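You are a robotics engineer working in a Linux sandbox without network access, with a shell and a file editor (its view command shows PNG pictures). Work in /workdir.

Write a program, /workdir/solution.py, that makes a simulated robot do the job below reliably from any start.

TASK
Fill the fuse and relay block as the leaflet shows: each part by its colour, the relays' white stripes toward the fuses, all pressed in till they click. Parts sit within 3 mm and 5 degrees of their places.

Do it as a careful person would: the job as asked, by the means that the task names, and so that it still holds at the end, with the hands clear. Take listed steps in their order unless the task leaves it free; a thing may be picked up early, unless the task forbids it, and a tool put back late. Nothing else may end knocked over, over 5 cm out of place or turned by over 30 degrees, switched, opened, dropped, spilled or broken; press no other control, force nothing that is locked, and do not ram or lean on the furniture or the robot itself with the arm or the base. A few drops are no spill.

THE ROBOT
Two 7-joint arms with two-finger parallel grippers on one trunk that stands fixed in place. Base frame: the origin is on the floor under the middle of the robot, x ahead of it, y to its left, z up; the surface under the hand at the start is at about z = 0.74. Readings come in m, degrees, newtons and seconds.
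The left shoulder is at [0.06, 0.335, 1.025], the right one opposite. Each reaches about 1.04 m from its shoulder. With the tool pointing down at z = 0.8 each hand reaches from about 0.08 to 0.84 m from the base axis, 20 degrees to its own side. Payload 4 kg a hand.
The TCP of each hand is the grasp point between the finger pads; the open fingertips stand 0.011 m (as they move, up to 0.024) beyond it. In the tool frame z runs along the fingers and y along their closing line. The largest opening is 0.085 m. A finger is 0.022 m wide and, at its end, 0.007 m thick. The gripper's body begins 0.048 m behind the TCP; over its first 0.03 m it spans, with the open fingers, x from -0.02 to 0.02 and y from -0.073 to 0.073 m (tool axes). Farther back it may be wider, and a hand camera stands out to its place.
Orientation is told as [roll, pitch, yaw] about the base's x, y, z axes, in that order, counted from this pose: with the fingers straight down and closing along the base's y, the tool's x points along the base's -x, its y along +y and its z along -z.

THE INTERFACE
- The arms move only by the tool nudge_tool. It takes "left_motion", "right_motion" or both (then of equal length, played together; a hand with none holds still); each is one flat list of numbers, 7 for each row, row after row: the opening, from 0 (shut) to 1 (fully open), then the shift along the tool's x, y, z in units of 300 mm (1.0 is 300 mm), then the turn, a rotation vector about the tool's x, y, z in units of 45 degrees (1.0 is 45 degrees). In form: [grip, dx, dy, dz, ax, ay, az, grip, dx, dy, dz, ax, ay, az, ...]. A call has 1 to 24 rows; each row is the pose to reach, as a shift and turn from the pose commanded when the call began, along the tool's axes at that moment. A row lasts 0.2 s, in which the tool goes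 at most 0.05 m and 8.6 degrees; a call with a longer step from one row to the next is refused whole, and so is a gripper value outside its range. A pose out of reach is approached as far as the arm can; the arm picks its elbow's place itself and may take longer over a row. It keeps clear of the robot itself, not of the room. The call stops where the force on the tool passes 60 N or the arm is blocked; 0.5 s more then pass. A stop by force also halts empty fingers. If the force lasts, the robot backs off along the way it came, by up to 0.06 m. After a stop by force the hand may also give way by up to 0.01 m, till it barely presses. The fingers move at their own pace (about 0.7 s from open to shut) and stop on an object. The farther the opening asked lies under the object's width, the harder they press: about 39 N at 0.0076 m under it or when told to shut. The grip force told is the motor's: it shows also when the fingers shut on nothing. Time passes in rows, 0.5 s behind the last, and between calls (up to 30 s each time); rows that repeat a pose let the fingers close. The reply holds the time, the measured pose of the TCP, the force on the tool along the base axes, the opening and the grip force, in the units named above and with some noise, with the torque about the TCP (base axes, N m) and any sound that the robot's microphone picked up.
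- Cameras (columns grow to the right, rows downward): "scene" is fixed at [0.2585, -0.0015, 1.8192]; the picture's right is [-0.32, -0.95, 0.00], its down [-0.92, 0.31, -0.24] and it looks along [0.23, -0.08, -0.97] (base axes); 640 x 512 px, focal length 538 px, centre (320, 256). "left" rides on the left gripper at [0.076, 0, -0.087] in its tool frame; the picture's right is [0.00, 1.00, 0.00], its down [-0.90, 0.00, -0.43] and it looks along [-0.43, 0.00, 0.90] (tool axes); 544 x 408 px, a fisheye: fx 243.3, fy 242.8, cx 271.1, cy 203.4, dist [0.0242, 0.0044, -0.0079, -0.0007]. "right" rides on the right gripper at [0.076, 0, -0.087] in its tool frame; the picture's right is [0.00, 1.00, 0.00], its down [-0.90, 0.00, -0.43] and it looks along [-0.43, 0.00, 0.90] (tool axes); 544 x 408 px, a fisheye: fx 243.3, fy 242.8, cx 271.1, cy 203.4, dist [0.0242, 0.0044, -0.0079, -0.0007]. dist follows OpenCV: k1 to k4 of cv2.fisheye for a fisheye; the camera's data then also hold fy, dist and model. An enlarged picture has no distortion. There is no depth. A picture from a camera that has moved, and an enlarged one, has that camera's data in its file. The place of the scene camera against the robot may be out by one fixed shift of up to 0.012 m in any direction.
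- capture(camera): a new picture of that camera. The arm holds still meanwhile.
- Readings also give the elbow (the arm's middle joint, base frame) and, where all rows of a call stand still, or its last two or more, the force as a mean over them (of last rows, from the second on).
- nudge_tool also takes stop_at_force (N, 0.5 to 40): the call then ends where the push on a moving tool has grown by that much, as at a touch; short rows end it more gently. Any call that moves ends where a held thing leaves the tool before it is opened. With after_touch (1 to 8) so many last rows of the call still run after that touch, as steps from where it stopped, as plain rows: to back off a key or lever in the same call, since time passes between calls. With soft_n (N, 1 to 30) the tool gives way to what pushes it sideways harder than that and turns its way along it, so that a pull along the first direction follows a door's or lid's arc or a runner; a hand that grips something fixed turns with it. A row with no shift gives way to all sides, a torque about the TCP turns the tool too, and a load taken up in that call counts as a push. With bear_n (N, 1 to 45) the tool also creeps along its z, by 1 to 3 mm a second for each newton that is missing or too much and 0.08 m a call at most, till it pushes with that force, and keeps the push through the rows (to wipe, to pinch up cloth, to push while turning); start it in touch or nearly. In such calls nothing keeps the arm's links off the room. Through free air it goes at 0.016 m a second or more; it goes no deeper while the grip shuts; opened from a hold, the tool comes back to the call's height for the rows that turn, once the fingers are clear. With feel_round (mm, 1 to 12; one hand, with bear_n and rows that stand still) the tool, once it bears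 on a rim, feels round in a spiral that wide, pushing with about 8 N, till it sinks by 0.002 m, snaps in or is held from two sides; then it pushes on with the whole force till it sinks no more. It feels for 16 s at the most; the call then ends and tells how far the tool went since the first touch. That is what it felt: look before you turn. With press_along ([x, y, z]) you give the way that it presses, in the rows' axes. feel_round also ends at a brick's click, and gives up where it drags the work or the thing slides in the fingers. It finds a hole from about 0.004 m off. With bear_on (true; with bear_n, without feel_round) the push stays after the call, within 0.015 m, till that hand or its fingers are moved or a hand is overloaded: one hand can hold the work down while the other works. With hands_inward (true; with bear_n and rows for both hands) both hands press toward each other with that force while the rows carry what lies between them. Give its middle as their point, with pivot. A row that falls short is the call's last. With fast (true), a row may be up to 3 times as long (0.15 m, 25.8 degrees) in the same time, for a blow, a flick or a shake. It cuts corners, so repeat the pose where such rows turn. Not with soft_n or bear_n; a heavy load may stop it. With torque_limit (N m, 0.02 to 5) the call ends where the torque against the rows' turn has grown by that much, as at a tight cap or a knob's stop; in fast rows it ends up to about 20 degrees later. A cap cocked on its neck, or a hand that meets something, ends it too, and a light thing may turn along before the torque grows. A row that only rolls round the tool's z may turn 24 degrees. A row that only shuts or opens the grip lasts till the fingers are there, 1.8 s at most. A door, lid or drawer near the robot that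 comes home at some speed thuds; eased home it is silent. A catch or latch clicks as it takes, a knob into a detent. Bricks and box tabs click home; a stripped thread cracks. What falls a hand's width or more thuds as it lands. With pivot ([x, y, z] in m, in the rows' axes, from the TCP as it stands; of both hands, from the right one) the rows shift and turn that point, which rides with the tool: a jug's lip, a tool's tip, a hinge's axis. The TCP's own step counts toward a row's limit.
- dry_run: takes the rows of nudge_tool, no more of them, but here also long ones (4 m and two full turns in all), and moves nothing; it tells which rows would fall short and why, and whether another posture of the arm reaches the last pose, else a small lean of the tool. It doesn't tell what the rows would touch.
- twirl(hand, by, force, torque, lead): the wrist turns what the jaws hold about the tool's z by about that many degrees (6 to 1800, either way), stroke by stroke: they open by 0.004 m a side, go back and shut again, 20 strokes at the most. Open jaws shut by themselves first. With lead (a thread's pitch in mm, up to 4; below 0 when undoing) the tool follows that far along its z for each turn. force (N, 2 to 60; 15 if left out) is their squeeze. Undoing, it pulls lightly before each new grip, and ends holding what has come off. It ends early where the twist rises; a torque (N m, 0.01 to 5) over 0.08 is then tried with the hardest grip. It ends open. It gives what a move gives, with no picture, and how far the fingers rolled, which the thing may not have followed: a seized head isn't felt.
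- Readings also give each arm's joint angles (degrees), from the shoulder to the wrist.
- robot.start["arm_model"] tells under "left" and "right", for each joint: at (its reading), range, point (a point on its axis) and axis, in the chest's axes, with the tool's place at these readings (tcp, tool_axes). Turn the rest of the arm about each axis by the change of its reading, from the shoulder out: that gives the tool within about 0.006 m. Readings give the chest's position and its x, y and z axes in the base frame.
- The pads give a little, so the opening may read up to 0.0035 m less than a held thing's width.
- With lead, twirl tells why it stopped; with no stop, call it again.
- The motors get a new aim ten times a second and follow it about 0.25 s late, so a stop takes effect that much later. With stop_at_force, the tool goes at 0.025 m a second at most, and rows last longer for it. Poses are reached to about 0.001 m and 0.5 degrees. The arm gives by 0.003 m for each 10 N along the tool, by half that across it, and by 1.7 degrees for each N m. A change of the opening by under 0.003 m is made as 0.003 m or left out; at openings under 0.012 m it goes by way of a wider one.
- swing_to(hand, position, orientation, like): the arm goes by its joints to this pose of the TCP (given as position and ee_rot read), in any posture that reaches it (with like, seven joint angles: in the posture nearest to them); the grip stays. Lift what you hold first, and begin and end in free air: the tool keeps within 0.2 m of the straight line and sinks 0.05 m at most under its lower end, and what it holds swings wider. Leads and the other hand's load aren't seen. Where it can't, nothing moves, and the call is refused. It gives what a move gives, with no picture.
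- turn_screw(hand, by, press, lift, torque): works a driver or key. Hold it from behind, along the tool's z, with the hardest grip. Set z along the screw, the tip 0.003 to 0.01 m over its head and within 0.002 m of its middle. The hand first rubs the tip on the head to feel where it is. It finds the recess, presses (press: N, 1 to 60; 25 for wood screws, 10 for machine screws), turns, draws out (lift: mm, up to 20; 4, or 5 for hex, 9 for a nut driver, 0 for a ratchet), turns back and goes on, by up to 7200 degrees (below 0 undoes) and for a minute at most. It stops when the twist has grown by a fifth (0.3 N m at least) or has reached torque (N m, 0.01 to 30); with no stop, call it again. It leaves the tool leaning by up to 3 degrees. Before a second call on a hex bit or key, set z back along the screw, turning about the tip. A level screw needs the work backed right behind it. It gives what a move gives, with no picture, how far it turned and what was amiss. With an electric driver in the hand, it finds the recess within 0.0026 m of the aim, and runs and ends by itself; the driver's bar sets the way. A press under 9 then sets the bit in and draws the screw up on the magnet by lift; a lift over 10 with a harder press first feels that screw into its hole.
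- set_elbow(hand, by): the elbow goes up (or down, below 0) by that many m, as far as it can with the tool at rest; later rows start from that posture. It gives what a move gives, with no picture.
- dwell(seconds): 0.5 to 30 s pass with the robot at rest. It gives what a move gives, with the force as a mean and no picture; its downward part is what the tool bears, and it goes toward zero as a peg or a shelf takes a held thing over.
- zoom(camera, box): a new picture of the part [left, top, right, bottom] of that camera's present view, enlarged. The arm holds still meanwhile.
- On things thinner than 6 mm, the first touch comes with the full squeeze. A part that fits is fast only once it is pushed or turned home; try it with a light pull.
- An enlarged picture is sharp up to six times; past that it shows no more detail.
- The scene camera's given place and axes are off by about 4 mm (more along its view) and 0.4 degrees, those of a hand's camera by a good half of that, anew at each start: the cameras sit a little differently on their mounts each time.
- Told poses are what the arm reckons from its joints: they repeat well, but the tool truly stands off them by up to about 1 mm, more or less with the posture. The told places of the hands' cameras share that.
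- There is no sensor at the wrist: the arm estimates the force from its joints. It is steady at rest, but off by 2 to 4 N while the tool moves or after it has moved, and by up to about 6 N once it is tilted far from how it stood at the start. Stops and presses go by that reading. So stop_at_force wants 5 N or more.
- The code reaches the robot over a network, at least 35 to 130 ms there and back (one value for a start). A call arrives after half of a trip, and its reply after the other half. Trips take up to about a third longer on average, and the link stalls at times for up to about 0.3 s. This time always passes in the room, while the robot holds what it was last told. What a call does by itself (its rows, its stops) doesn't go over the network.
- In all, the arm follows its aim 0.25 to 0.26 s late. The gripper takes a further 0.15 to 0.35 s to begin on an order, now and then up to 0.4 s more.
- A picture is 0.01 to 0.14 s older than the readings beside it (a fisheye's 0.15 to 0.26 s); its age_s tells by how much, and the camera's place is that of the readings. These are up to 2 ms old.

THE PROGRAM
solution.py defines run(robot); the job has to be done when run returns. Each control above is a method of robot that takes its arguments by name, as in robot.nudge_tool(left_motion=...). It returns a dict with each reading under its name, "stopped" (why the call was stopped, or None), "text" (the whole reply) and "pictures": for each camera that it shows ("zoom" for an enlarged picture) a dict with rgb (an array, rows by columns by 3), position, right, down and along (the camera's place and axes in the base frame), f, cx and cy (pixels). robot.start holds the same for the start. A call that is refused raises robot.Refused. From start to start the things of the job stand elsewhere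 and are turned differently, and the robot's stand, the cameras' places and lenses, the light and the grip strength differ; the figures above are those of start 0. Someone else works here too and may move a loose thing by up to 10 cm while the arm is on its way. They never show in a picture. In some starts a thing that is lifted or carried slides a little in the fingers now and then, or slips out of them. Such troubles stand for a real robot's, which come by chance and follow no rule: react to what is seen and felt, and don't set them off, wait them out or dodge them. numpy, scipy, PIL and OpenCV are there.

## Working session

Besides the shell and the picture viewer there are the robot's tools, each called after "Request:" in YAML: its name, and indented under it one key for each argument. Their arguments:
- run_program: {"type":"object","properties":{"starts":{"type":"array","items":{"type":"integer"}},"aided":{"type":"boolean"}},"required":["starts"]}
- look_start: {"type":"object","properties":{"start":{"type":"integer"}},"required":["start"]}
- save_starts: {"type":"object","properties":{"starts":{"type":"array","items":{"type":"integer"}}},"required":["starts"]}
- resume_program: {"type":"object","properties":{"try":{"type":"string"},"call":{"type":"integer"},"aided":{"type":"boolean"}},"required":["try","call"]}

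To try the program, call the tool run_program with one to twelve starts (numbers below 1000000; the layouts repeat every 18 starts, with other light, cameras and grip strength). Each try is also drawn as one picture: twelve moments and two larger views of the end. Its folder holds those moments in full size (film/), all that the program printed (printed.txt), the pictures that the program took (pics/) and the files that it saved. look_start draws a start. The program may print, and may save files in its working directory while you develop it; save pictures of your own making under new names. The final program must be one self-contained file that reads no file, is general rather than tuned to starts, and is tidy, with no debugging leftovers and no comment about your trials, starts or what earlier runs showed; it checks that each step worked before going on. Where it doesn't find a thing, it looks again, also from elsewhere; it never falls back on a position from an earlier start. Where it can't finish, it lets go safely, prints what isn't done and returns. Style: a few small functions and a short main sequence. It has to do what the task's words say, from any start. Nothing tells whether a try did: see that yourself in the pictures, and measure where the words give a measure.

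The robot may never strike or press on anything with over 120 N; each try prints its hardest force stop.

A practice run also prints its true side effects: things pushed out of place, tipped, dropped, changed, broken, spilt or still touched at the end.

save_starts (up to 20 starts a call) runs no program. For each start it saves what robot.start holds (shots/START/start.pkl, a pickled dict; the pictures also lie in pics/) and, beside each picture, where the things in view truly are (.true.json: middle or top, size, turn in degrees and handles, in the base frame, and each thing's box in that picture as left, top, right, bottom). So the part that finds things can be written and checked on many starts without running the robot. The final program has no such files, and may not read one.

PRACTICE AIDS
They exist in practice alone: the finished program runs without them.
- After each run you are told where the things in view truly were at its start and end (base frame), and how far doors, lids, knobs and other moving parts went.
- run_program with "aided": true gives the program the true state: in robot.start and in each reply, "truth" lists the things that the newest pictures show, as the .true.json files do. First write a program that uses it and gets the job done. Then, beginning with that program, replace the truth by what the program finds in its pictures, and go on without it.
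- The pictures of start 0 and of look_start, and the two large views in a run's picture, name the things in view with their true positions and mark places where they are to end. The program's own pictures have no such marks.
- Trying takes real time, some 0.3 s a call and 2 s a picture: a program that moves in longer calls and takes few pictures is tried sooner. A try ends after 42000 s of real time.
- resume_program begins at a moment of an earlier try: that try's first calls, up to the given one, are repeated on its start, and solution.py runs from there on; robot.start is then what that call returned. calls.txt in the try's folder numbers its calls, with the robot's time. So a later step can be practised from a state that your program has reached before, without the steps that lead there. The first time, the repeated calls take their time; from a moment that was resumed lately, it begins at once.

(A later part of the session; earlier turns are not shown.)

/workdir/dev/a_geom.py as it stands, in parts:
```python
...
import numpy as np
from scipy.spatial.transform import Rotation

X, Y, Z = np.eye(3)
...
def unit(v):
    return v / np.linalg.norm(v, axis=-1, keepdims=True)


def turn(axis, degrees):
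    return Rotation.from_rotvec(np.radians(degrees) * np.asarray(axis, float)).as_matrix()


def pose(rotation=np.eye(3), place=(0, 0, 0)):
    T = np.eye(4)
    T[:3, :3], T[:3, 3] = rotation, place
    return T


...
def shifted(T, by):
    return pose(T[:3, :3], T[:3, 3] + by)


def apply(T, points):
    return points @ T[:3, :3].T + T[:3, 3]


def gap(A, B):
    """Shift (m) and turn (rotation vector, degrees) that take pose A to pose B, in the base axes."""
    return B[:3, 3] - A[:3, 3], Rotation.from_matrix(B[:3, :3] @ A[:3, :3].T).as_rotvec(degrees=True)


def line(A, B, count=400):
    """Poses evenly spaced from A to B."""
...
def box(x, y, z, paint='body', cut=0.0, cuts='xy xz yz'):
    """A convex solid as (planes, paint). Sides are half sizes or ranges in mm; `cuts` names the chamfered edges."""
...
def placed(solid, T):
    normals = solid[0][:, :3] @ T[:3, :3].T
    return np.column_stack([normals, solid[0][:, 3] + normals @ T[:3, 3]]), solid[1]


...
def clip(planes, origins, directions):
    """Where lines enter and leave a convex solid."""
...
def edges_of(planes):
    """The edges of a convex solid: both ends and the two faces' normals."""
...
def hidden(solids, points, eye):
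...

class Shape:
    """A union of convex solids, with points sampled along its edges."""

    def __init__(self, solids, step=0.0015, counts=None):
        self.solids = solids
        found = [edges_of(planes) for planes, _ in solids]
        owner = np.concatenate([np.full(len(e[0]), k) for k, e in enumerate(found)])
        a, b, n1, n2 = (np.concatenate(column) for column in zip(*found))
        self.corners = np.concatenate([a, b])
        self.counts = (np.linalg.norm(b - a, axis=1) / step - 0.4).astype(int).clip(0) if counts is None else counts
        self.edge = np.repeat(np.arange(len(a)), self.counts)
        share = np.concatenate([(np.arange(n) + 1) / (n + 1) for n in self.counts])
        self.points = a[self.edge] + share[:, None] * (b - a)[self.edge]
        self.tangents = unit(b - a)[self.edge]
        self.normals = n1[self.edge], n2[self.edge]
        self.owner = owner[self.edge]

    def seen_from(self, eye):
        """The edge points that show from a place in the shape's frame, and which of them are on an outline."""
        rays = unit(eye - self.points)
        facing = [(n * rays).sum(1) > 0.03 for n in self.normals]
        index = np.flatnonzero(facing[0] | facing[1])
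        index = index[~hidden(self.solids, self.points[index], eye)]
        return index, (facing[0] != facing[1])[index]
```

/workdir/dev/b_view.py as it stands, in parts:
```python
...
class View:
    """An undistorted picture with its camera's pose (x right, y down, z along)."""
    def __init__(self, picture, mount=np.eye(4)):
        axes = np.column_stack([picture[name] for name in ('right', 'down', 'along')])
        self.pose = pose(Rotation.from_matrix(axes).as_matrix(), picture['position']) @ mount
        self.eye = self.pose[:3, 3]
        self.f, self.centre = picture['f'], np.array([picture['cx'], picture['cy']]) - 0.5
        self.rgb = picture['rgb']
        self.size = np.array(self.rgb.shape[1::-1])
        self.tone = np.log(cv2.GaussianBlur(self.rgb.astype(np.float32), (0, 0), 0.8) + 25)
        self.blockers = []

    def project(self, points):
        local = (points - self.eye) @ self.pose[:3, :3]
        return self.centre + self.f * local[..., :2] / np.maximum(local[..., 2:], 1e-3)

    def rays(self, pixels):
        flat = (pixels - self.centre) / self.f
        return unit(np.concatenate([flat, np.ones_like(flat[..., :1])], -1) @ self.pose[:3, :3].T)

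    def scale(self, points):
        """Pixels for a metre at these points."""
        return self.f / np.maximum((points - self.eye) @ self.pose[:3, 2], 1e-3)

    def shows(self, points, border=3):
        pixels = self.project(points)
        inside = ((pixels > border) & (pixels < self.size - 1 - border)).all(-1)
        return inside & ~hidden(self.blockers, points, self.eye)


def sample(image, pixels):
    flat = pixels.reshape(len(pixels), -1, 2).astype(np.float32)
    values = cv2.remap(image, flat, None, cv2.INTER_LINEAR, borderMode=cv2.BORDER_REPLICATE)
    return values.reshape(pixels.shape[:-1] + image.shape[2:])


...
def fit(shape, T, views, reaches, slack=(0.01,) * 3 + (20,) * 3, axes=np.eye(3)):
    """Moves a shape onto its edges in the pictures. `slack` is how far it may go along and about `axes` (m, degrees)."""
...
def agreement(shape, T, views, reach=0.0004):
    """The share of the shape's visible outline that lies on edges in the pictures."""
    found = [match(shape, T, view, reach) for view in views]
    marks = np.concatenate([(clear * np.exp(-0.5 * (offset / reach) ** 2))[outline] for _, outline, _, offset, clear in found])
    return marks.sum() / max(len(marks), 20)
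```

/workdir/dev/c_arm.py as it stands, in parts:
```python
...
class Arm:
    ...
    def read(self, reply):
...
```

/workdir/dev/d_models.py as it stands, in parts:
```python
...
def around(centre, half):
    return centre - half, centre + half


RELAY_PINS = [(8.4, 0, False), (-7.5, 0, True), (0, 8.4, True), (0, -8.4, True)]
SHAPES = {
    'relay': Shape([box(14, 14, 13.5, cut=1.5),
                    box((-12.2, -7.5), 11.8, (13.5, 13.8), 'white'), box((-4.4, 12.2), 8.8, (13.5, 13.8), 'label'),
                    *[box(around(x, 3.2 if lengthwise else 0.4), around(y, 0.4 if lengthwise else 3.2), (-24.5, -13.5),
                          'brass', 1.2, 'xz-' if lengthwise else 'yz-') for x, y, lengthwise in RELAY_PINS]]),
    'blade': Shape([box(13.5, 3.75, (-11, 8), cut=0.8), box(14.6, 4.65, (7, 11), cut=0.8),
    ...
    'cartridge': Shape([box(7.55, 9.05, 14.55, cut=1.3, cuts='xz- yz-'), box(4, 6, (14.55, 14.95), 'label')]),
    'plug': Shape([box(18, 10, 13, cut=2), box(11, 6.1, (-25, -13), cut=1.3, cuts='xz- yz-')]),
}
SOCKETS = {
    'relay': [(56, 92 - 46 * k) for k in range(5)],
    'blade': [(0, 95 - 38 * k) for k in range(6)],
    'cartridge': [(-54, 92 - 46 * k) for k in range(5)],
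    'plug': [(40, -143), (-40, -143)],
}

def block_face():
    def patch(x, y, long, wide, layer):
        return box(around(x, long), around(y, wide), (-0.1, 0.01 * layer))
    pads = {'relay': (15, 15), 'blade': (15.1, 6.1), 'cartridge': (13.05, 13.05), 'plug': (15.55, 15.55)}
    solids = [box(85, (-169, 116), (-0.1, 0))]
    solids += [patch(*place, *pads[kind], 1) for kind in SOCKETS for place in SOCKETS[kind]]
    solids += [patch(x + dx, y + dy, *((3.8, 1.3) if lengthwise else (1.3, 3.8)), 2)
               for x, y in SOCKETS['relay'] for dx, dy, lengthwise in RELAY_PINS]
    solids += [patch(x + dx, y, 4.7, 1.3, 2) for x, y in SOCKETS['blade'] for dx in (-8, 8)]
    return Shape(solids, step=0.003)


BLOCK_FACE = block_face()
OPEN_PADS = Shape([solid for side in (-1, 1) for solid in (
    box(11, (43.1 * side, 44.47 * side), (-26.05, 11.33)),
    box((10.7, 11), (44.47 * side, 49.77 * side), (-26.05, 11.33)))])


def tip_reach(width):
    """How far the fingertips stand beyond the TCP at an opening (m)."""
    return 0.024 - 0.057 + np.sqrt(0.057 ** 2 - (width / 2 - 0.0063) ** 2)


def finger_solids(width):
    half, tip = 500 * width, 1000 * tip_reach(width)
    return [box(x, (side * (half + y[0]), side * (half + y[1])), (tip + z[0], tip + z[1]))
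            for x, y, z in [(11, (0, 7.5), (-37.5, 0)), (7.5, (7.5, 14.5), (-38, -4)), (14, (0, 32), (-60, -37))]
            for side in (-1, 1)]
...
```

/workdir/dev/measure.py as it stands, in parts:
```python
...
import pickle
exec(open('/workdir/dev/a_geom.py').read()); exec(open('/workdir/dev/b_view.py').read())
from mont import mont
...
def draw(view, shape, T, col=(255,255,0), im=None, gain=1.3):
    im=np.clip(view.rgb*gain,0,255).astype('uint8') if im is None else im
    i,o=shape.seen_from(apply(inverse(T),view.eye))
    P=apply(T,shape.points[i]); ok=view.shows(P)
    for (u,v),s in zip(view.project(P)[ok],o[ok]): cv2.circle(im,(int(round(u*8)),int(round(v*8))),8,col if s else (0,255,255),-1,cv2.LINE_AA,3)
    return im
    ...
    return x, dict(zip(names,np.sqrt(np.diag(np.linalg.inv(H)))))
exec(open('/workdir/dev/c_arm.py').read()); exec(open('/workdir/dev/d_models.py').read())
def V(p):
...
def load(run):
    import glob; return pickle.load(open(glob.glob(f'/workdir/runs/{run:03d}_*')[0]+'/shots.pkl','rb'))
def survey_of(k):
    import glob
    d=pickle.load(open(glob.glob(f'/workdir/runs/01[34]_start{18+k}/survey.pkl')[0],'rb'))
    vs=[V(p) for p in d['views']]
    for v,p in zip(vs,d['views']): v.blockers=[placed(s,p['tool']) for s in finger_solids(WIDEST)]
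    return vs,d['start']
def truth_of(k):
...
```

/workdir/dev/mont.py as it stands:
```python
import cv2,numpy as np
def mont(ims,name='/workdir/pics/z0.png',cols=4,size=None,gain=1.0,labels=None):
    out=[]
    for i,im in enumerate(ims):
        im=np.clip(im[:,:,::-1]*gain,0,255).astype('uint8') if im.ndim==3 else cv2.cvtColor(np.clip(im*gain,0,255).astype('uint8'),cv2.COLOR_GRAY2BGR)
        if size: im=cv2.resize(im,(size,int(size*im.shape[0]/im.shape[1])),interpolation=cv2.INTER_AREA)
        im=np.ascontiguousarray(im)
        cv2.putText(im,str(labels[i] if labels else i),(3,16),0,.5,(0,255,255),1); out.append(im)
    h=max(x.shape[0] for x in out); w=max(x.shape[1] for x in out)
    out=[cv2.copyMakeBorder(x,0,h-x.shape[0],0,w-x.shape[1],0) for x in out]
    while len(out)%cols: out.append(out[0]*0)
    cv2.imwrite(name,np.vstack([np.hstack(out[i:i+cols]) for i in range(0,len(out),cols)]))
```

View /workdir/pics/z0.png

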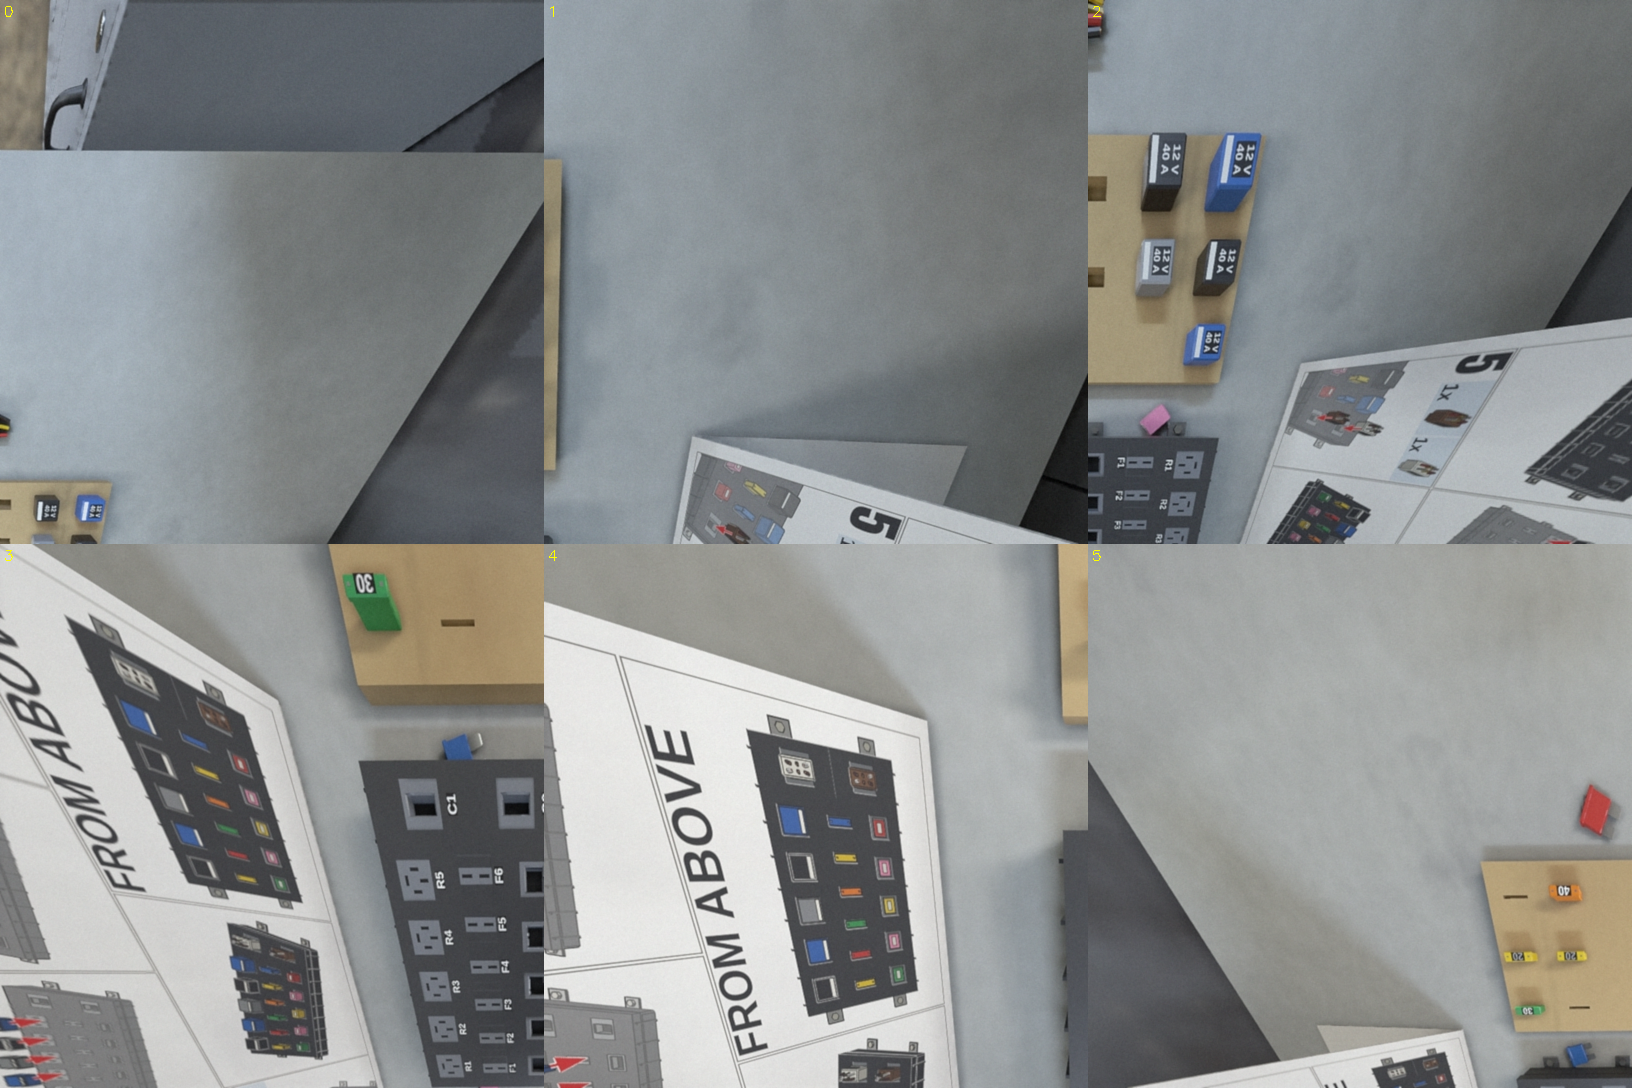

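```bash
cd /workdir/dev; cat > t1.py <<'E'
exec(open('measure.py').read())
import matplotlib; matplotlib.use('Agg'); import matplotlib.pyplot as plt
E
python t1.py 2>&1 | tail -1; cat > t1.py <<'E'
exec(open('measure.py').read())
from collections import defaultdict
D=defaultdict(list); rng=np.random.default_rng(0)
def feat(v):
    t=v.tone; s=t[::4,::4].reshape(-1,3); g=s[(np.ptp(s,axis=1)<.2)]; g=g[g.mean(1)>np.percentile(g.mean(1),40)]
    ref=np.median(g,0); t=t-ref
    return np.dstack([t[...,0]-t[...,1],t[...,2]-t[...,1],t.max(2)]),ref
refs=[]
for k in range(18):
    vs,_=survey_of(k); F=[feat(v) for v in vs]; refs+=[f[1] for f in F]
    for t in truth_of(k):
        for v,(f,_) in zip(vs,F):
            if not v.shows(t['centre'][None],30)[0]: continue
            P=t['centre']+rng.uniform(-1,1,(20,3))*[.005,.005,.002]
            if t['tilt']==0: P[:,2]-=.002
            D[t['colour'],t['kind'],t['tilt']==0]+=list(sample(f,v.project(P)))
            if t['colour']=='grey': 
                P=t['centre']+rng.uniform(-1,1,(60,3))*[.08,.08,0]-Z*.008; D['tan','',False]+=list(sample(f,v.project(P)))
im=np.full((900,1700,3),255,'uint8')
col=dict(black=(0,0,0),blue=(0,0,255),grey=(128,128,128),yellow=(220,200,0),red=(255,0,0),green=(0,160,0),orange=(255,128,0),pink=(255,0,255),tan=(0,200,200))
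for key,a in sorted(D.items()):
    a=np.array(a); print(key,len(a),np.percentile(a,[15,50,85],axis=0).T.round(2).tolist())
    for u,v,L in a[rng.permutation(len(a))[:1500]]:
        cv2.circle(im,(int(350+u*350),int(350-v*350)),1,col[key[0]],-1); cv2.circle(im,(int(1000+np.hypot(u,v)*400),int(300-L*350)),1,col[key[0]],-1)
for g in np.arange(-1.5,1.6,.5):
    cv2.line(im,(int(350+g*350),0),(int(350+g*350),900),(200,200,200)); cv2.line(im,(0,int(350-g*350)),(900,int(350-g*350)),(200,200,200)); cv2.line(im,(1000,int(300-g*350)),(1700,int(300-g*350)),(200,200,200))
mont([im],cols=1); print(np.percentile(np.exp(refs)-25,[2,50,98],axis=0))
E
python t1.py
```

```text
ModuleNotFoundError: No module named 'matplotlib'
('black', 'relay', False) 920 [[-0.0, 0.01, 0.03], [0.01, 0.03, 0.05], [-0.85, -0.73, -0.59]]
('black', 'relay', True) 1120 [[-0.0, 0.01, 0.02], [-0.02, 0.0, 0.04], [-0.77, -0.37, 0.17]]
('blue', 'blade', False) 600 [[-0.35, -0.3, -0.26], [0.35, 0.39, 0.41], [-0.26, -0.05, 0.01]]
('blue', 'blade', True) 440 [[-0.22, -0.03, 0.04], [-0.01, 0.13, 0.36], [-0.46, -0.17, 0.05]]
('blue', 'relay', False) 1540 [[-0.37, -0.34, -0.25], [0.36, 0.41, 0.42], [-0.06, 0.04, 0.1]]
('blue', 'relay', True) 580 [[-0.22, -0.03, 0.01], [0.0, 0.09, 0.33], [-0.33, 0.05, 0.27]]
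('green', 'blade', False) 860 [[-0.65, -0.62, -0.56], [-0.4, -0.38, -0.35], [-0.28, -0.1, -0.05]]
('green', 'blade', True) 320 [[-0.51, -0.34, 0.0], [-0.4, -0.3, -0.01], [-0.47, -0.21, -0.04]]
('green', 'cartridge', False) 1100 [[-0.61, -0.52, -0.41], [-0.38, -0.34, -0.29], [-0.11, -0.07, -0.02]]
('grey', 'relay', True) 920 [[-0.01, 0.0, 0.01], [-0.01, 0.02, 0.04], [-0.48, -0.09, 0.14]]
('orange', 'blade', False) 800 [[0.34, 0.42, 0.44], [-0.76, -0.6, -0.37], [0.14, 0.2, 0.23]]
('orange', 'blade', True) 360 [[0.04, 0.35, 0.44], [-0.73, -0.41, -0.01], [-0.19, -0.04, 0.14]]
('pink', 'cartridge', False) 2040 [[0.34, 0.37, 0.4], [0.17, 0.19, 0.2], [0.12, 0.2, 0.26]]
('pink', 'cartridge', True) 40 [[0.02, 0.35, 0.41], [0.03, 0.12, 0.19], [-0.36, 0.01, 0.24]]
('red', 'blade', False) 780 [[0.64, 0.82, 0.86], [-0.05, -0.03, -0.01], [-0.04, 0.09, 0.11]]
('red', 'blade', True) 240 [[0.15, 0.62, 0.79], [-0.2, -0.15, -0.01], [-0.2, -0.04, 0.08]]
('red', 'cartridge', False) 900 [[0.58, 0.7, 0.78], [-0.02, -0.01, 0.03], [0.03, 0.09, 0.13]]
('red', 'cartridge', True) 160 [[0.19, 0.74, 0.81], [-0.18, -0.04, 0.01], [-0.31, -0.05, 0.09]]
('tan', '', False) 2760 [[0.1, 0.12, 0.14], [-0.24, -0.22, -0.17], [-0.19, 0.06, 0.12]]
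('yellow', 'blade', False) 620 [[0.1, 0.11, 0.12], [-1.14, -1.07, -0.81], [0.04, 0.19, 0.22]]
('yellow', 'blade', True) 1560 [[0.02, 0.12, 0.17], [-1.02, -0.7, -0.04], [-0.25, -0.06, 0.13]]
('yellow', 'cartridge', False) 1080 [[0.09, 0.1, 0.11], [-1.02, -0.83, -0.7], [0.14, 0.18, 0.22]]
[[126.10096985 124.86175812 123.33529419]
 [164.73458862 167.13399506 169.68708038]
 [208.2543692  204.00617523 209.60630737]]
```

View /workdir/pics/z0.png

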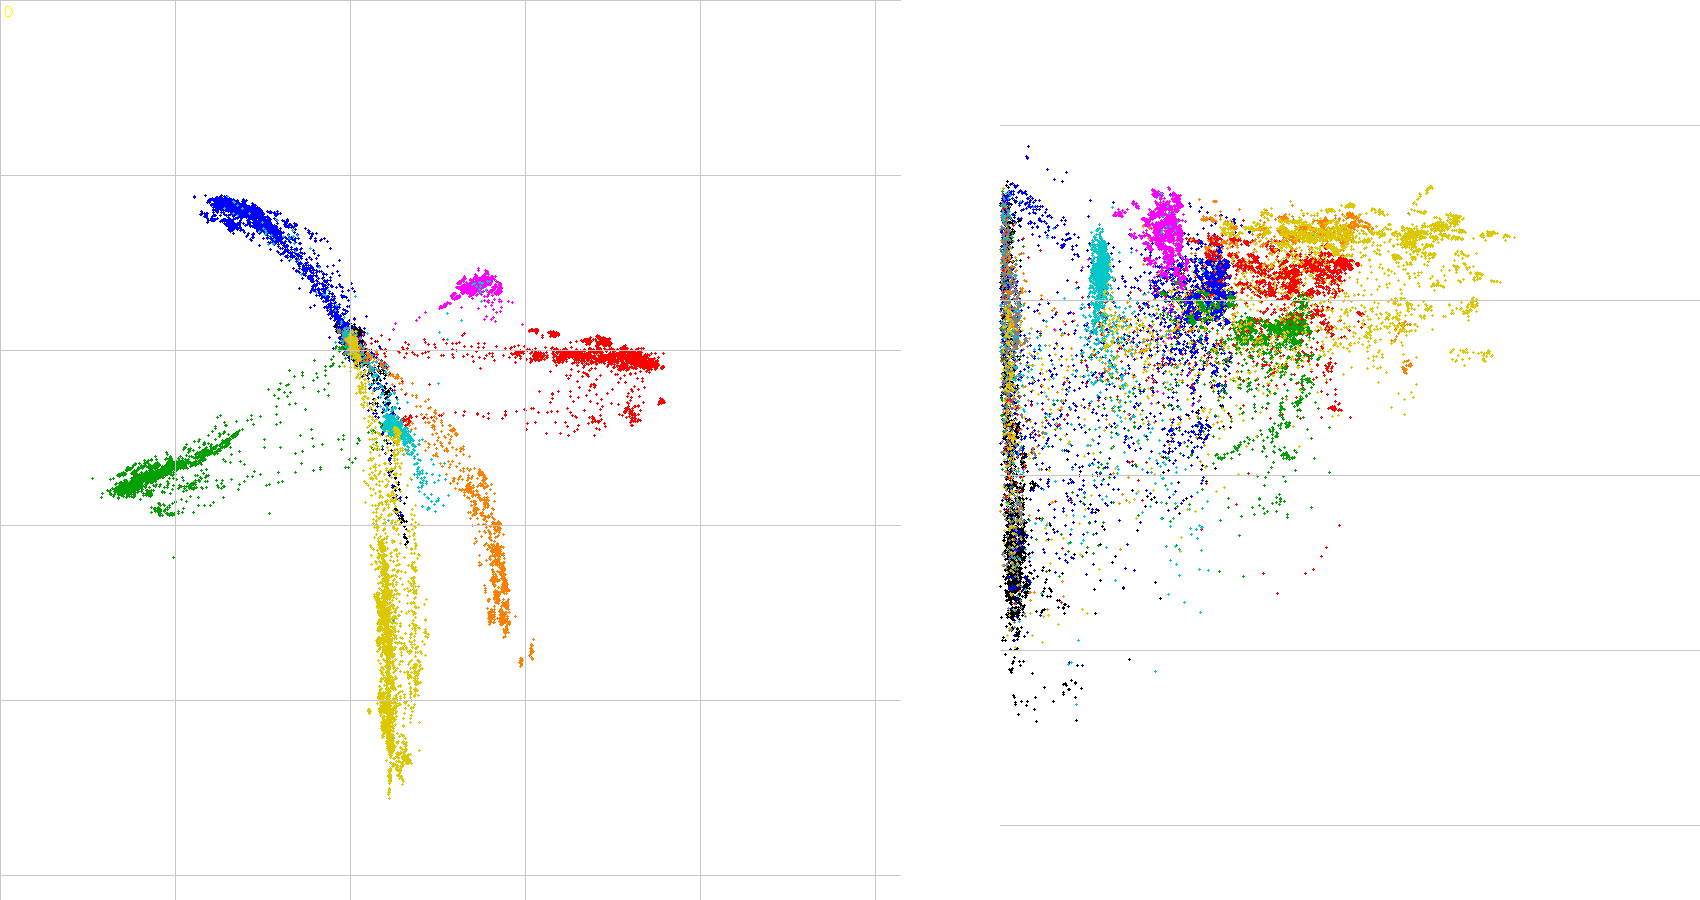

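```bash
cd /workdir/dev; cat > t1.py <<'E'
exec(open('measure.py').read())
vs,_=survey_of(8)
def hit(v,uv,z): r=v.rays(np.array(uv,float)); return v.eye+r*(z-v.eye[2])/r[2]
a=hit(vs[8],(693-544,436),.742); b=hit(vs[20],(927-544,720-544),.742); print(a,b,np.linalg.norm(a-b))
print('foot',hit(vs[8],(966-544,446),.742),hit(vs[17],(1317-1088,1025-544),.742))
# side edge: plane through the eye and the edge, cut with the plane across the base line
u=unit(a-b)
for v,c,p in ((vs[11],a,(1632-1088,317)),(vs[20],b,(0,603-544)),(vs[8],a,(1085-544,542)),(vs[23],b,(30,0))):
    r=v.rays(np.array(p,float)); q=v.eye+r*((c-v.eye)@u)/(r@u); d=q-c; print(q,np.degrees(np.arctan2(np.hypot(*d[:2]),d[2])),np.linalg.norm(d))
st=pickle.load(open('/workdir/shots/8/start.pkl','rb'))['pictures']
T=pose(turn(Z,np.degrees(np.arctan2(u[1],u[0]))-90)@turn(Y,25),(a+b)/2)
sh=Shape([box((0,2),210,(0,297))],step=.01)
mont([draw(View(st['scene']),sh,T),draw(vs[11],sh,T),draw(vs[23],sh,T)],cols=3)
E
python t1.py
```

```text
[0.76432208 0.13786032 0.742     ] [ 0.74967215 -0.28183131  0.742     ] 0.41994724214402934
foot [0.95415544 0.12958512 0.742     ] [ 0.94488903 -0.28627215  0.742     ]
[0.85412493 0.13472563 0.88959605] 31.333355563651548 0.17279748995894004
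[ 0.82868767 -0.28458946  0.8754794 ] 30.63946471320711 0.15513804033572354
[0.86322467 0.13440799 0.91219753] 30.176227943695228 0.19687772749910176
[ 0.80145926 -0.28363901  0.83285364] 29.69840967708258 0.10459233341514301
```

```bash
cd /workdir/dev
python - <<'E'
s=open('a_geom.py').read()
old=s[s.index("class Shape:"):s.index("    def seen_from")]
new='''class Shape:
    """A union of convex solids stacked along z, with points sampled along its edges."""

    def __init__(self, solids, step=0.0015, counts=None):
        self.solids = solids
        found = [edges_of(planes) for planes, _ in solids]
        self.hulls = [np.unique(np.concatenate(edges[:2]).round(6), axis=0) for edges in found]
        self.corners = np.concatenate(self.hulls)
        self.paints = list(dict.fromkeys(paint for _, paint in solids))
        sharp = [edges for edges, (_, paint) in zip(found, solids) if paint != 'wires']
        a, b, n1, n2 = (np.concatenate(column) for column in zip(*sharp))
        self.counts = (np.linalg.norm(b - a, axis=1) / step - 0.4).astype(int).clip(0) if counts is None else counts
        edge = np.repeat(np.arange(len(a)), self.counts)
        share = np.concatenate([(np.arange(n) + 1) / (n + 1) for n in self.counts])
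        self.points = a[edge] + share[:, None] * (b - a)[edge]
        self.tangents = unit(b - a)[edge]
        self.normals = n1[edge], n2[edge]

'''
s=s.replace(old,new)
s=s.replace('''def apply(T, points):
    return points @ T[:3, :3].T + T[:3, 3]
''','''def apply(T, points):
    """Points moved by a pose, or by each of many."""
    return points @ np.swapaxes(T[..., :3, :3], -1, -2) + (T[:3, 3] if T.ndim == 2 else T[..., None, :3, 3])
''')
s=s.replace("from scipy.spatial.transform import Rotation","from scipy.spatial.transform import Rotation\nfrom scipy.special import expit")
open('a_geom.py','w').write(s)

s=open('b_view.py').read()
s=s.replace('''        self.blockers = []
''','''        self.blockers = []
        plain = self.tone[::4, ::4].reshape(-1, 3)
        plain = plain[np.ptp(plain, axis=1) < max(0.2, np.percentile(np.ptp(plain, axis=1), 5))]
        self.white = np.median(plain[plain[:, 1] >= np.percentile(plain[:, 1], 40)], 0)
''')
s=s.replace('''        return inside & ~hidden(self.blockers, points, self.eye)
''','''        inside[inside] = ~hidden(self.blockers, points[inside], self.eye)
        return inside

    def colours(self, points):
        """Red over green, blue over green and brightness at these points, as logarithms against the table's."""
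        red, green, blue = np.moveaxis(sample(self.tone, self.project(points)) - self.white, -1, 0)
        return np.stack([red - green, blue - green, np.maximum(np.maximum(red, green), blue)], -1)
''')
open('b_view.py','w').write(s)

s=open('d_models.py').read()
s=s.replace('''box(11, 6.1, (-25, -13), cut=1.3, cuts='xz- yz-')]),''','''box(11, 6.1, (-25, -13), cut=1.3, cuts='xz- yz-'),
                   *[box(around(x, 1.8), 6, (13, 28), 'wires') for x in (-9.3, 0, 9.3)]]),''')
old=s[s.index("def block_face"):s.index("OPEN_PADS = ")]
new='''def block_face():
    def patch(x, y, long, wide, layer, paint):
        return box(around(x, long), around(y, wide), (0.01 * layer - 0.01, 0.01 * layer), paint)
    pads = {'relay': (15, 15), 'blade': (15.1, 6.1), 'cartridge': (13.05, 13.05), 'plug': (15.55, 15.55)}
    solids = [box(85, (-169, 120.5), (-0.1, 0))]
    solids += [patch(*place, *pads[kind], 2, 'grey') for kind in SOCKETS for place in SOCKETS[kind]]
    solids += [patch(x + dx, y + dy, *((3.8, 1.3) if lengthwise else (1.3, 3.8)), 4, 'body')
               for x, y in SOCKETS['relay'] for dx, dy, lengthwise in RELAY_PINS]
    solids += [patch(x + dx, y, 4.7, 1.3, 4, 'body') for x, y in SOCKETS['blade'] for dx in (-8, 8)]
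    return Shape(solids, step=0.003)


LEAN = pose(turn(Y, 30))
SHAPES.update(block=block_face(), tray=Shape([box(85, 85, (-18, 0))], step=0.005),
              leaflet=Shape([placed(box((0, 1), 210, (0, 70)), LEAN)], step=0.008))
BODIES = {
    'relay': [box(14, 14, 13.5), box((-11, 9), 9, (-24.5, -13.5))],
    'blade': [box(14.2, 4.3, 11), box(12, 0.5, (-23, -11))],
    'cartridge': [box(7.55, 9.05, 14.55)],
    'plug': [box(18, 10, 13), box(11, 6.1, (-25, -13)), box(11, 6, (13, 28))],
    'block': [box(85, (-169, 121), (-45, 0)), box(88, (-160, 112), (-45, -4)),
              *[box(around(x, 10), (-186, 138), (-45, -40)) for x in (-50, 50)],
              *[box(around(x, 5.5), (-183, 135), (-45, -35)) for x in (-50, 50)]],
    'tray': [box(85, 85, (-18, 0))],
    'leaflet': [placed(box((-4, 8), 215, (0, 302)), LEAN), box((0, 195), 215, (0, 4))],
}
'''
s=s.replace(old,new)
s=s.replace("RELAY_PINS = [","TABLE, TRAY_TOP, BLOCK_TOP = 0.74, 0.758, 0.785\nRELAY_PINS = [")
open('d_models.py','w').write(s)
E
cat > e_find.py <<'E'


# ---------------------------------------------------------------- finding things

PLAIN = (-0.07, 0.07), (-0.09, 0.1)
PAINTS = {  # ranges of the three values of View.colours
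    'red': [((0.42, 2), (-0.28, 0.1), (-2, 2))],
    'pink': [((0.17, 0.55), (0.06, 0.35), (-2, 2))],
    'blue': [((-0.7, -0.1), (0.17, 0.8), (-2, 2))],
    'green': [((-1.2, -0.24), (-0.8, -0.14), (-2, 2))],
    'yellow': [((0.0, 0.24), (-2, -0.48), (-0.45, 2))],
    'orange': [((0.28, 0.7), (-1.5, -0.32), (-0.5, 2))],
    'brown': [((0.17, 0.4), (-0.34, -0.07), (-2, 0.05))],
    'tan': [((0.06, 0.2), (-0.4, -0.12), (-0.55, 2))],
    'brass': [((0.04, 0.3), (-0.9, -0.22), (-2, -0.05))],
    'black': [(*PLAIN, (-3, -0.45))],
    'grey': [(*PLAIN, (-0.65, -0.03))],
    'white': [(*PLAIN, (0.03, 2))],
    'table': [(*PLAIN, (-0.5, 2))],
    'label': [(*PLAIN, (-3, 2))],
    'steel': [(*PLAIN, (-3, 2))],
}
PAINTS['wires'] = PAINTS['red'] + PAINTS['yellow'] + PAINTS['brass'] + PAINTS['black']


def likeness(colours, paint):
    """How well colours pass for a paint, from 0 to 1."""
    low, high = np.moveaxis(np.array(PAINTS[paint], np.float32), -1, 0)
    excess = np.maximum(low - colours[..., None, :], colours[..., None, :] - high) / np.float32([0.015, 0.015, 0.04])
    return expit(-excess.max(-1).min(-1))


def edge_field(image, faint):
    """Edges as vectors of twice their angle, so that either side may be the brighter."""
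    dx, dy = (cv2.Sobel(image, cv2.CV_32F, *order, scale=1 / 4).reshape(*image.shape[:2], -1) for order in ((1, 0), (0, 1)))
    xx, yy, xy = (np.einsum('ijk,ijk->ij', a, b) for a, b in ((dx, dx), (dy, dy), (dx, dy)))
    return np.dstack([xx - yy, 2 * xy]) / (xx + yy + faint ** 2)[..., None]


def level_grid(centre, count, pixel):
    steps = (np.arange(count) - (count - 1) / 2) * pixel
    return centre + np.dstack([*np.meshgrid(steps, steps), np.zeros((count, count))])


def stencils(shape, poses, eye, centre, count, pixel):
    """Draws a shape's paints and edges in many poses, as seen from `eye` and laid flat on a level grid."""
    canvas = np.zeros((len(poses), 2 * count, 2 * count, 4), np.uint8)
    heights = ((eye - poses[:, :3, 3]) * poses[:, :3, 2]).sum(1)
    outlines, depths = [], []
    for hull in shape.hulls:
        rays = apply(poses, hull) - eye
        flat = eye[:2] - centre[:2] + rays[..., :2] * (centre[2] - eye[2]) / rays[..., 2:]
        outlines.append((16 * (2 * flat / pixel + count - 0.5)).round().astype(np.int32))
        depths.append(np.maximum(hull[:, 2].min() - heights, heights - hull[:, 2].max()))
    inks = [tuple(255 * (paint == other) for other in shape.paints) for _, paint in shape.solids]
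    for k, order in enumerate(np.argsort(depths, 0)[::-1].T):
        for solid in order:
            cv2.fillConvexPoly(canvas[k], cv2.convexHull(outlines[solid][k]), inks[solid], shift=4)
    sheet = cv2.resize(canvas.reshape(-1, 2 * count, 4), None, fx=0.5, fy=0.5, interpolation=cv2.INTER_AREA)
    sheet = sheet[..., :len(shape.paints)] / np.float32(255)
    return np.dstack([sheet, edge_field(sheet, 0.5)]).reshape(len(poses), -1)


def votes(thing, poses, views, centre, pixel, span=0, known=()):
    """Scores (mm²) of a thing in many poses, each shifted over the level by up to `span` grid steps."""
    shape, total = SHAPES[thing.kind], 0
    for view in views:
        rays = apply(poses, shape.corners) - view.eye
        flat = view.eye[:2] - centre[:2] + rays[..., :2] * (centre[2] - view.eye[2]) / rays[..., 2:]
        count = 2 * int(np.abs(flat).max() / pixel + 3)
        grid = level_grid(centre, count + 2 * span, pixel)
        colours, counts = view.colours(grid), unexplained(view, grid, known)
        gains = [likeness(colours, thing.colour if paint == 'body' else paint) for paint in shape.paints]
        gains = [gain - max(0.4, (gain * counts).sum() / (counts.sum() + 1)) for gain in gains]
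        edges = edge_field(view.tones(grid), 0.1) * max(0.6, 0.0015 / pixel)
        maps = (np.dstack([*gains, edges]) * counts[..., None]).astype(np.float32)
        windows = np.lib.stride_tricks.sliding_window_view(maps, (count, count, maps.shape[2]))
        total += stencils(shape, poses, view.eye, centre, count, pixel) @ windows.reshape((2 * span + 1) ** 2, -1).T
    return total * (1000 * pixel) ** 2 / len(views)


def unexplained(view, points, known):
    """Which points show in a view and neither before nor behind a known thing."""
    free = view.shows(points)
    behind = view.eye + 1.5 * (points[free] - view.eye)
    free[free] = ~hidden([solid for thing in known for solid in thing.solids(0.001)], behind, view.eye)
    return free


class Thing:
    def __init__(self, kind, colour, T=None):
        self.kind, self.colour, self.pose = kind, colour, T

    def __str__(self):
        return f'{self.colour} {self.kind}'

    def solids(self, grown=0.0):
        return [placed((planes + [0, 0, 0, grown], paint), self.pose) for planes, paint in BODIES[self.kind]]


def rests(kind, levels, tilts=(0, 90, 180), step=10):
    """The ways in which a part may lie on these levels, about the origin."""
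    corners, poses = SHAPES[kind].corners, []
    full = 360 if kind == 'relay' else 180
    for tilt, level in itertools.product(tilts, levels):
        for roll in range(0, full, 90) if tilt % 180 else (0,):
            R = turn(Y, tilt) @ turn(Z, roll)
            heights = {level - (corners @ R[2]).min()}
            if tilt == 0 and level > TABLE:
                heights.add(level + BODIES[kind][0][0][4, 3])
            poses += [pose(turn(Z, yaw) @ R, height * Z)
                      for height in heights for yaw in range(0, 360 if tilt % 180 else full, step)]
    return np.array(poses)


def guesses(thing, poses, views, seed, pixel, span, known=(), most=6):
    """The best few unlike poses of a thing near a place, with their scores."""
    poses = poses + pose(np.zeros((3, 3)), seed * [1, 1, 0]) - np.diag([0, 0, 0, 1])
    scores = votes(thing, poses, views, seed, pixel, span, known)
    shifts = level_grid(np.zeros(3), 2 * span + 1, pixel).reshape(-1, 3)[scores.argmax(1)]
    best = []
    for k in np.argsort(-scores.max(1)):
        T = shifted(poses[k], shifts[k])
        if all(np.trace(T[:3, :3].T @ other[:3, :3]) < 2.8 or abs(T[2, 3] - other[2, 3]) > 0.003 for _, other in best):
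            best.append((scores[k].max(), T))
        if len(best) == most:
            break
    return best


def views_of(views, place, most=4):
    """The best views of a place, no two from the same spot."""
    def margin(view):
        pixel = view.project(place)
        return min(pixel.min(), (view.size - pixel).min()) / view.scale(place)
    chosen = []
    for view in sorted(views, key=lambda view: np.linalg.norm(view.eye - place) - 3 * min(margin(view), 0.04)):
        if margin(view) > 0.005 and all(np.linalg.norm(view.eye - other.eye) > 0.02 for other in chosen):
            chosen.append(view)
    return chosen[:most]


def mosaic(views, grid, share, known=()):
    """The mean over all views of some share of their colours, on a grid of points."""
    total, count = np.zeros(grid.shape[:2]), np.zeros(grid.shape[:2])
    for view in views:
        free = unexplained(view, grid, known)
        if free.any():
            total[free] += share(view.colours(grid[free][None])[0])
            count += free
    return total / np.maximum(count, 1)
E
sed -i 's|        red, green, blue = np.moveaxis(sample(self.tone, self.project(points)) - self.white, -1, 0)|        red, green, blue = np.moveaxis(self.tones(points), -1, 0)|' b_view.py
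python - <<'E'
s=open('/workdir/dev/b_view.py').read()
s=s.replace('''    def colours(self''','''    def tones(self, points):
        return sample(self.tone, self.project(points)) - self.white

    def colours(self''')
s=s.replace('''    flat = pixels.reshape(len(pixels), -1, 2).astype(np.float32)
''','''    flat = pixels.reshape(len(pixels), -1, 2).astype(np.float32)
''')
open('/workdir/dev/b_view.py','w').write(s)
s=open('/workdir/dev/measure.py').read()
s=s.replace("exec(open('/workdir/dev/d_models.py').read())","exec(open('/workdir/dev/d_models.py').read()); exec(open('/workdir/dev/e_find.py').read())")
open('/workdir/dev/measure.py','w').write(s)
E
cat > t1.py <<'E'
exec(open('measure.py').read())
import time
def bench(z,pixel=.004):
    x,y=np.meshgrid(np.arange(.25,1.0,pixel),np.arange(-.64,.64,pixel)); return np.dstack([x,y,x*0+z])
def find_fixed(views):
    things=[]
    for kind,colour,height,yaws in (('block','black',BLOCK_TOP,range(0,360,4)),('tray','tan',TRAY_TOP,range(0,90,4)),('tray','tan',TRAY_TOP,range(0,90,4)),('leaflet','white',TABLE,range(-30,31,2))):
        thing=Thing(kind,colour); t0=time.time()
        if kind=='leaflet':
            seed=things[0].pose[:3,3]*[1,1,0]+[.19,-.025,TABLE+.01]; span=24
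        else:
            grid=bench(height,.008)
            share=mosaic(views,grid,lambda c:likeness(c,colour),things)
            share=cv2.blur(share,(21,21),borderType=cv2.BORDER_CONSTANT)-cv2.blur(share,(55,55),borderType=cv2.BORDER_REPLICATE)
            seed=grid.reshape(-1,3)[share.argmax()]; span=16 if kind=='block' else 8
        near=[v for v in views if v.shows(level_grid(seed,5,.04)).sum()>3]
        poses=np.array([pose(turn(Z,a),height*Z) for a in yaws])
        g=guesses(thing,poses,near,seed,.005,span,things,most=2 if kind=='block' else 1); t1=time.time()
        fits=[fit(SHAPES[kind],T,near,[.004,.003,.002,.001,.001],(.01,.01,1e-5,.001,.001,5)) for _,T in g]
        ag=[agreement(SHAPES[kind],T,near,.001) for T in fits]
        thing.pose=fits[np.argmax(ag)]; things.append(thing)
        print(kind,len(near),thing.pose[:2,3].round(4),round(np.degrees(np.arctan2(thing.pose[1,0],thing.pose[0,0])),1),np.round(ag,2),(gap(g[np.argmax(ag)][1],thing.pose)[0][:2]*1e3).round(),'%.1f %.1f'%(t1-t0,time.time()-t1),end=' | ')
    print(); return things
if __name__=='__main__':
  out={}
  for k in range(18):
    vs,_=survey_of(k); print(k,end=' '); out[k]=[(t.kind,t.colour,t.pose) for t in find_fixed(vs)]
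  pickle.dump(out,open('fixed.pkl','wb'))
E
time python t1.py
```

```text
0 block 8 [ 0.5858 -0.1039] -179.9 [0.54 0.51] [-0.  0.] 0.7 1.0 | tray 7 [ 0.5367 -0.3864] 6.6 [0.78] [-1. -2.] 0.1 0.0 | tray 7 [0.5914 0.1907] 88.7 [0.66] [-3. -1.] 0.1 0.0 | leaflet 8 [ 0.8953 -0.056 ] -7.6 [0.13] [-0. -2.] 0.9 0.0 | 
1 block 6 [0.5845 0.1373] 0.1 [0.4  0.43] [-1.  1.] 0.4 0.9 | tray 6 [ 0.5465 -0.1565] -0.2 [0.83] [ 1. -1.] 0.1 0.0 | tray 6 [0.5611 0.419 ] -0.8 [0.65] [-1.  3.] 0.1 0.0 | leaflet 6 [0.8951 0.1409] 21.9 [0.14] [ 1. -1.] 0.8 0.0 | 
2 block 7 [0.5852 0.0479] -0.0 [0.41 0.52] [-1.  1.] 0.5 1.0 | tray 8 [0.5859 0.3557] 0.0 [0.58] [-0. -1.] 0.1 0.0 | tray 7 [ 0.6032 -0.2039] 84.2 [0.78] [ 1. -1.] 0.1 0.0 | leaflet 5 [ 0.8706 -0.0291] -3.9 [0.16] [0. 3.] 0.6 0.0 | 
3 block 7 [0.5843 0.0911] 0.2 [0.56 0.44] [-2.  3.] 0.6 1.0 | tray 8 [ 0.5163 -0.1948] 3.8 [0.87] [-3.  2.] 0.1 0.0 | tray 8 [0.5844 0.3541] 0.1 [0.7] [-2.  2.] 0.1 0.0 | leaflet 6 [0.8936 0.1654] 19.7 [0.14] [-1. -1.] 0.7 0.0 | 
4 block 6 [0.6379 0.0404] 0.1 [0.64 0.43] [-1.  0.] 0.6 0.9 | tray 6 [ 0.6381 -0.2675] 90.2 [0.64] [-1.  1.] 0.1 0.0 | tray 9 [0.6131 0.2791] 5.7 [0.68] [-2. -1.] 0.1 0.0 | leaflet 6 [0.9476 0.1345] 25.5 [0.12] [-0. -1.] 0.7 0.0 | 
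5 block 6 [0.5851 0.0419] 0.0 [0.42 0.44] [-1.  2.] 0.5 0.8 | tray 8 [ 0.5843 -0.264 ] -0.1 [0.85] [-2.  0.] 0.1 0.0 | tray 8 [0.5771 0.329 ] 3.7 [0.72] [-1.  1.] 0.1 0.0 | leaflet 5 [ 0.8838 -0.0664] 5.9 [0.17] [-1.  2.] 0.5 0.0 | 
6 block 6 [ 0.5855 -0.0556] 0.1 [0.85 0.52] [-1. -2.] 0.4 0.9 | tray 8 [ 0.5856 -0.3647] 0.1 [0.77] [-0. -2.] 0.1 0.0 | tray 7 [0.5867 0.2052] -0.1 [0.75] [1. 2.] 0.1 0.0 | leaflet 6 [ 0.8933 -0.0683] -1.0 [0.2] [-2. -3.] 0.6 0.0 | 
7 block 6 [0.6348 0.0436] 0.1 [0.59 0.46] [1. 1.] 0.5 1.0 | tray 6 [ 0.6349 -0.2661] -0.1 [0.85] [ 1. -2.] 0.1 0.0 | tray 9 [0.5959 0.2881] 10.0 [0.67] [2. 0.] 0.2 0.0 | leaflet 6 [0.945  0.1179] 29.8 [0.14] [ 0. -1.] 0.9 0.0 | 
8 block 6 [ 0.5864 -0.0564] 0.1 [0.74 0.49] [ 0. -0.] 0.4 0.9 | tray 8 [ 0.5872 -0.366 ] 0.1 [0.71] [1. 2.] 0.2 0.0 | tray 7 [0.5844 0.2045] -0.1 [0.73] [-2. -0.] 0.1 0.0 | leaflet 6 [ 0.8947 -0.0595] 2.7 [0.22] [-2.  2.] 0.7 0.0 | 
9 block 5 [0.6352 0.0435] 0.0 [0.91 0.53] [1. 3.] 0.4 0.8 | tray 6 [ 0.6347 -0.2654] -0.1 [0.85] [ 1. -1.] 0.1 0.0 | tray 8 [0.6423 0.3309] 1.0 [0.78] [0. 3.] 0.2 0.1 | leaflet 5 [0.9449 0.0575] 30.2 [0.08] [-0. -1.] 0.6 0.0 | 
10 block 6 [ 0.5858 -0.061 ] -0.0 [0.77 0.45] [-0. -2.] 0.5 0.9 | tray 8 [ 0.5855 -0.3699] -0.1 [0.85] [-0. -2.] 0.1 0.0 | tray 7 [0.5851 0.2048] -0.0 [0.7] [-1. -0.] 0.2 0.0 | leaflet 6 [ 0.8955 -0.1213] -2.9 [0.21] [-0.  5.] 0.7 0.0 | 
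11 block 5 [0.6346 0.0898] 0.2 [0.43 0.52] [1. 2.] 0.4 0.8 | tray 8 [0.6345 0.3547] 0.2 [0.76] [0. 3.] 0.1 0.0 | tray 7 [ 0.587  -0.1872] 18.2 [0.79] [1. 2.] 0.1 0.1 | leaflet 5 [0.9449 0.1191] 30.1 [0.18] [ 0. -1.] 0.6 0.0 | 
12 block 6 [0.5843 0.0424] -0.1 [0.89 0.5 ] [-2.  2.] 0.4 0.9 | tray 9 [ 0.4824 -0.2813] 88.4 [0.75] [ 0. -1.] 0.1 0.0 | tray 8 [0.5538 0.3285] 84.7 [0.73] [-0.  0.] 0.2 0.0 | leaflet 6 [ 0.8938 -0.101 ] -11.4 [0.17] [-0.  2.] 0.7 0.0 | 
13 block 7 [ 0.5846 -0.0563] -0.1 [0.79 0.53] [-1. -0.] 0.6 1.0 | tray 8 [ 0.5848 -0.366 ] -0.1 [0.69] [-1.  2.] 0.1 0.0 | tray 7 [0.5845 0.205 ] -0.1 [0.66] [-1.  2.] 0.1 0.0 | leaflet 6 [ 0.8898 -0.1293] -22.1 [0.2] [0. 2.] 0.7 0.0 | 
14 block 4 [0.6351 0.0444] 0.2 [0.94 0.52] [ 1. -1.] 0.3 0.7 | tray 6 [ 0.6307 -0.2579] 4.5 [0.84] [ 2. -2.] 0.1 0.0 | tray 8 [0.6831 0.3476] 11.9 [0.72] [ 1. -1.] 0.2 0.0 | leaflet 5 [0.943  0.1131] 27.8 [0.09] [-2.  4.] 0.6 0.0 | 
15 block 6 [0.5847 0.0435] 0.0 [0.66 0.41] [-1.  4.] 0.5 0.9 | tray 8 [ 0.5844 -0.2652] 0.0 [0.85] [-2. -1.] 0.1 0.0 | tray 9 [0.5867 0.3031] 0.3 [0.64] [ 1. -1.] 0.2 0.0 | leaflet 5 [ 0.8963 -0.0122] -22.8 [0.18] [2. 4.] 0.6 0.0 | 
16 block 6 [0.5851 0.0436] -0.0 [0.94 0.48] [-1.  4.] 0.5 0.9 | tray 8 [ 0.585  -0.2653] 0.0 [0.88] [-1. -1.] 0.1 0.0 | tray 8 [0.5313 0.2883] 77.7 [0.84] [1. 0.] 0.2 0.0 | leaflet 5 [ 0.8959 -0.0999] -28.0 [0.11] [1. 2.] 0.7 0.0 | 
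17 block 7 [0.5847 0.0478] -0.0 [0.44 0.51] [-1.  1.] 0.5 1.0 | tray 7 [ 0.5845 -0.2168] 0.1 [0.77] [-1. -1.] 0.1 0.0 | tray 8 [0.5847 0.355 ] -0.0 [0.69] [-1. -2.] 0.2 0.0 | leaflet 6 [0.8947 0.1419] 30.0 [0.14] [-0. -1.] 0.7 0.0 | 
real	0m46.371s
user	1m4.183s
sys	0m5.341s
```

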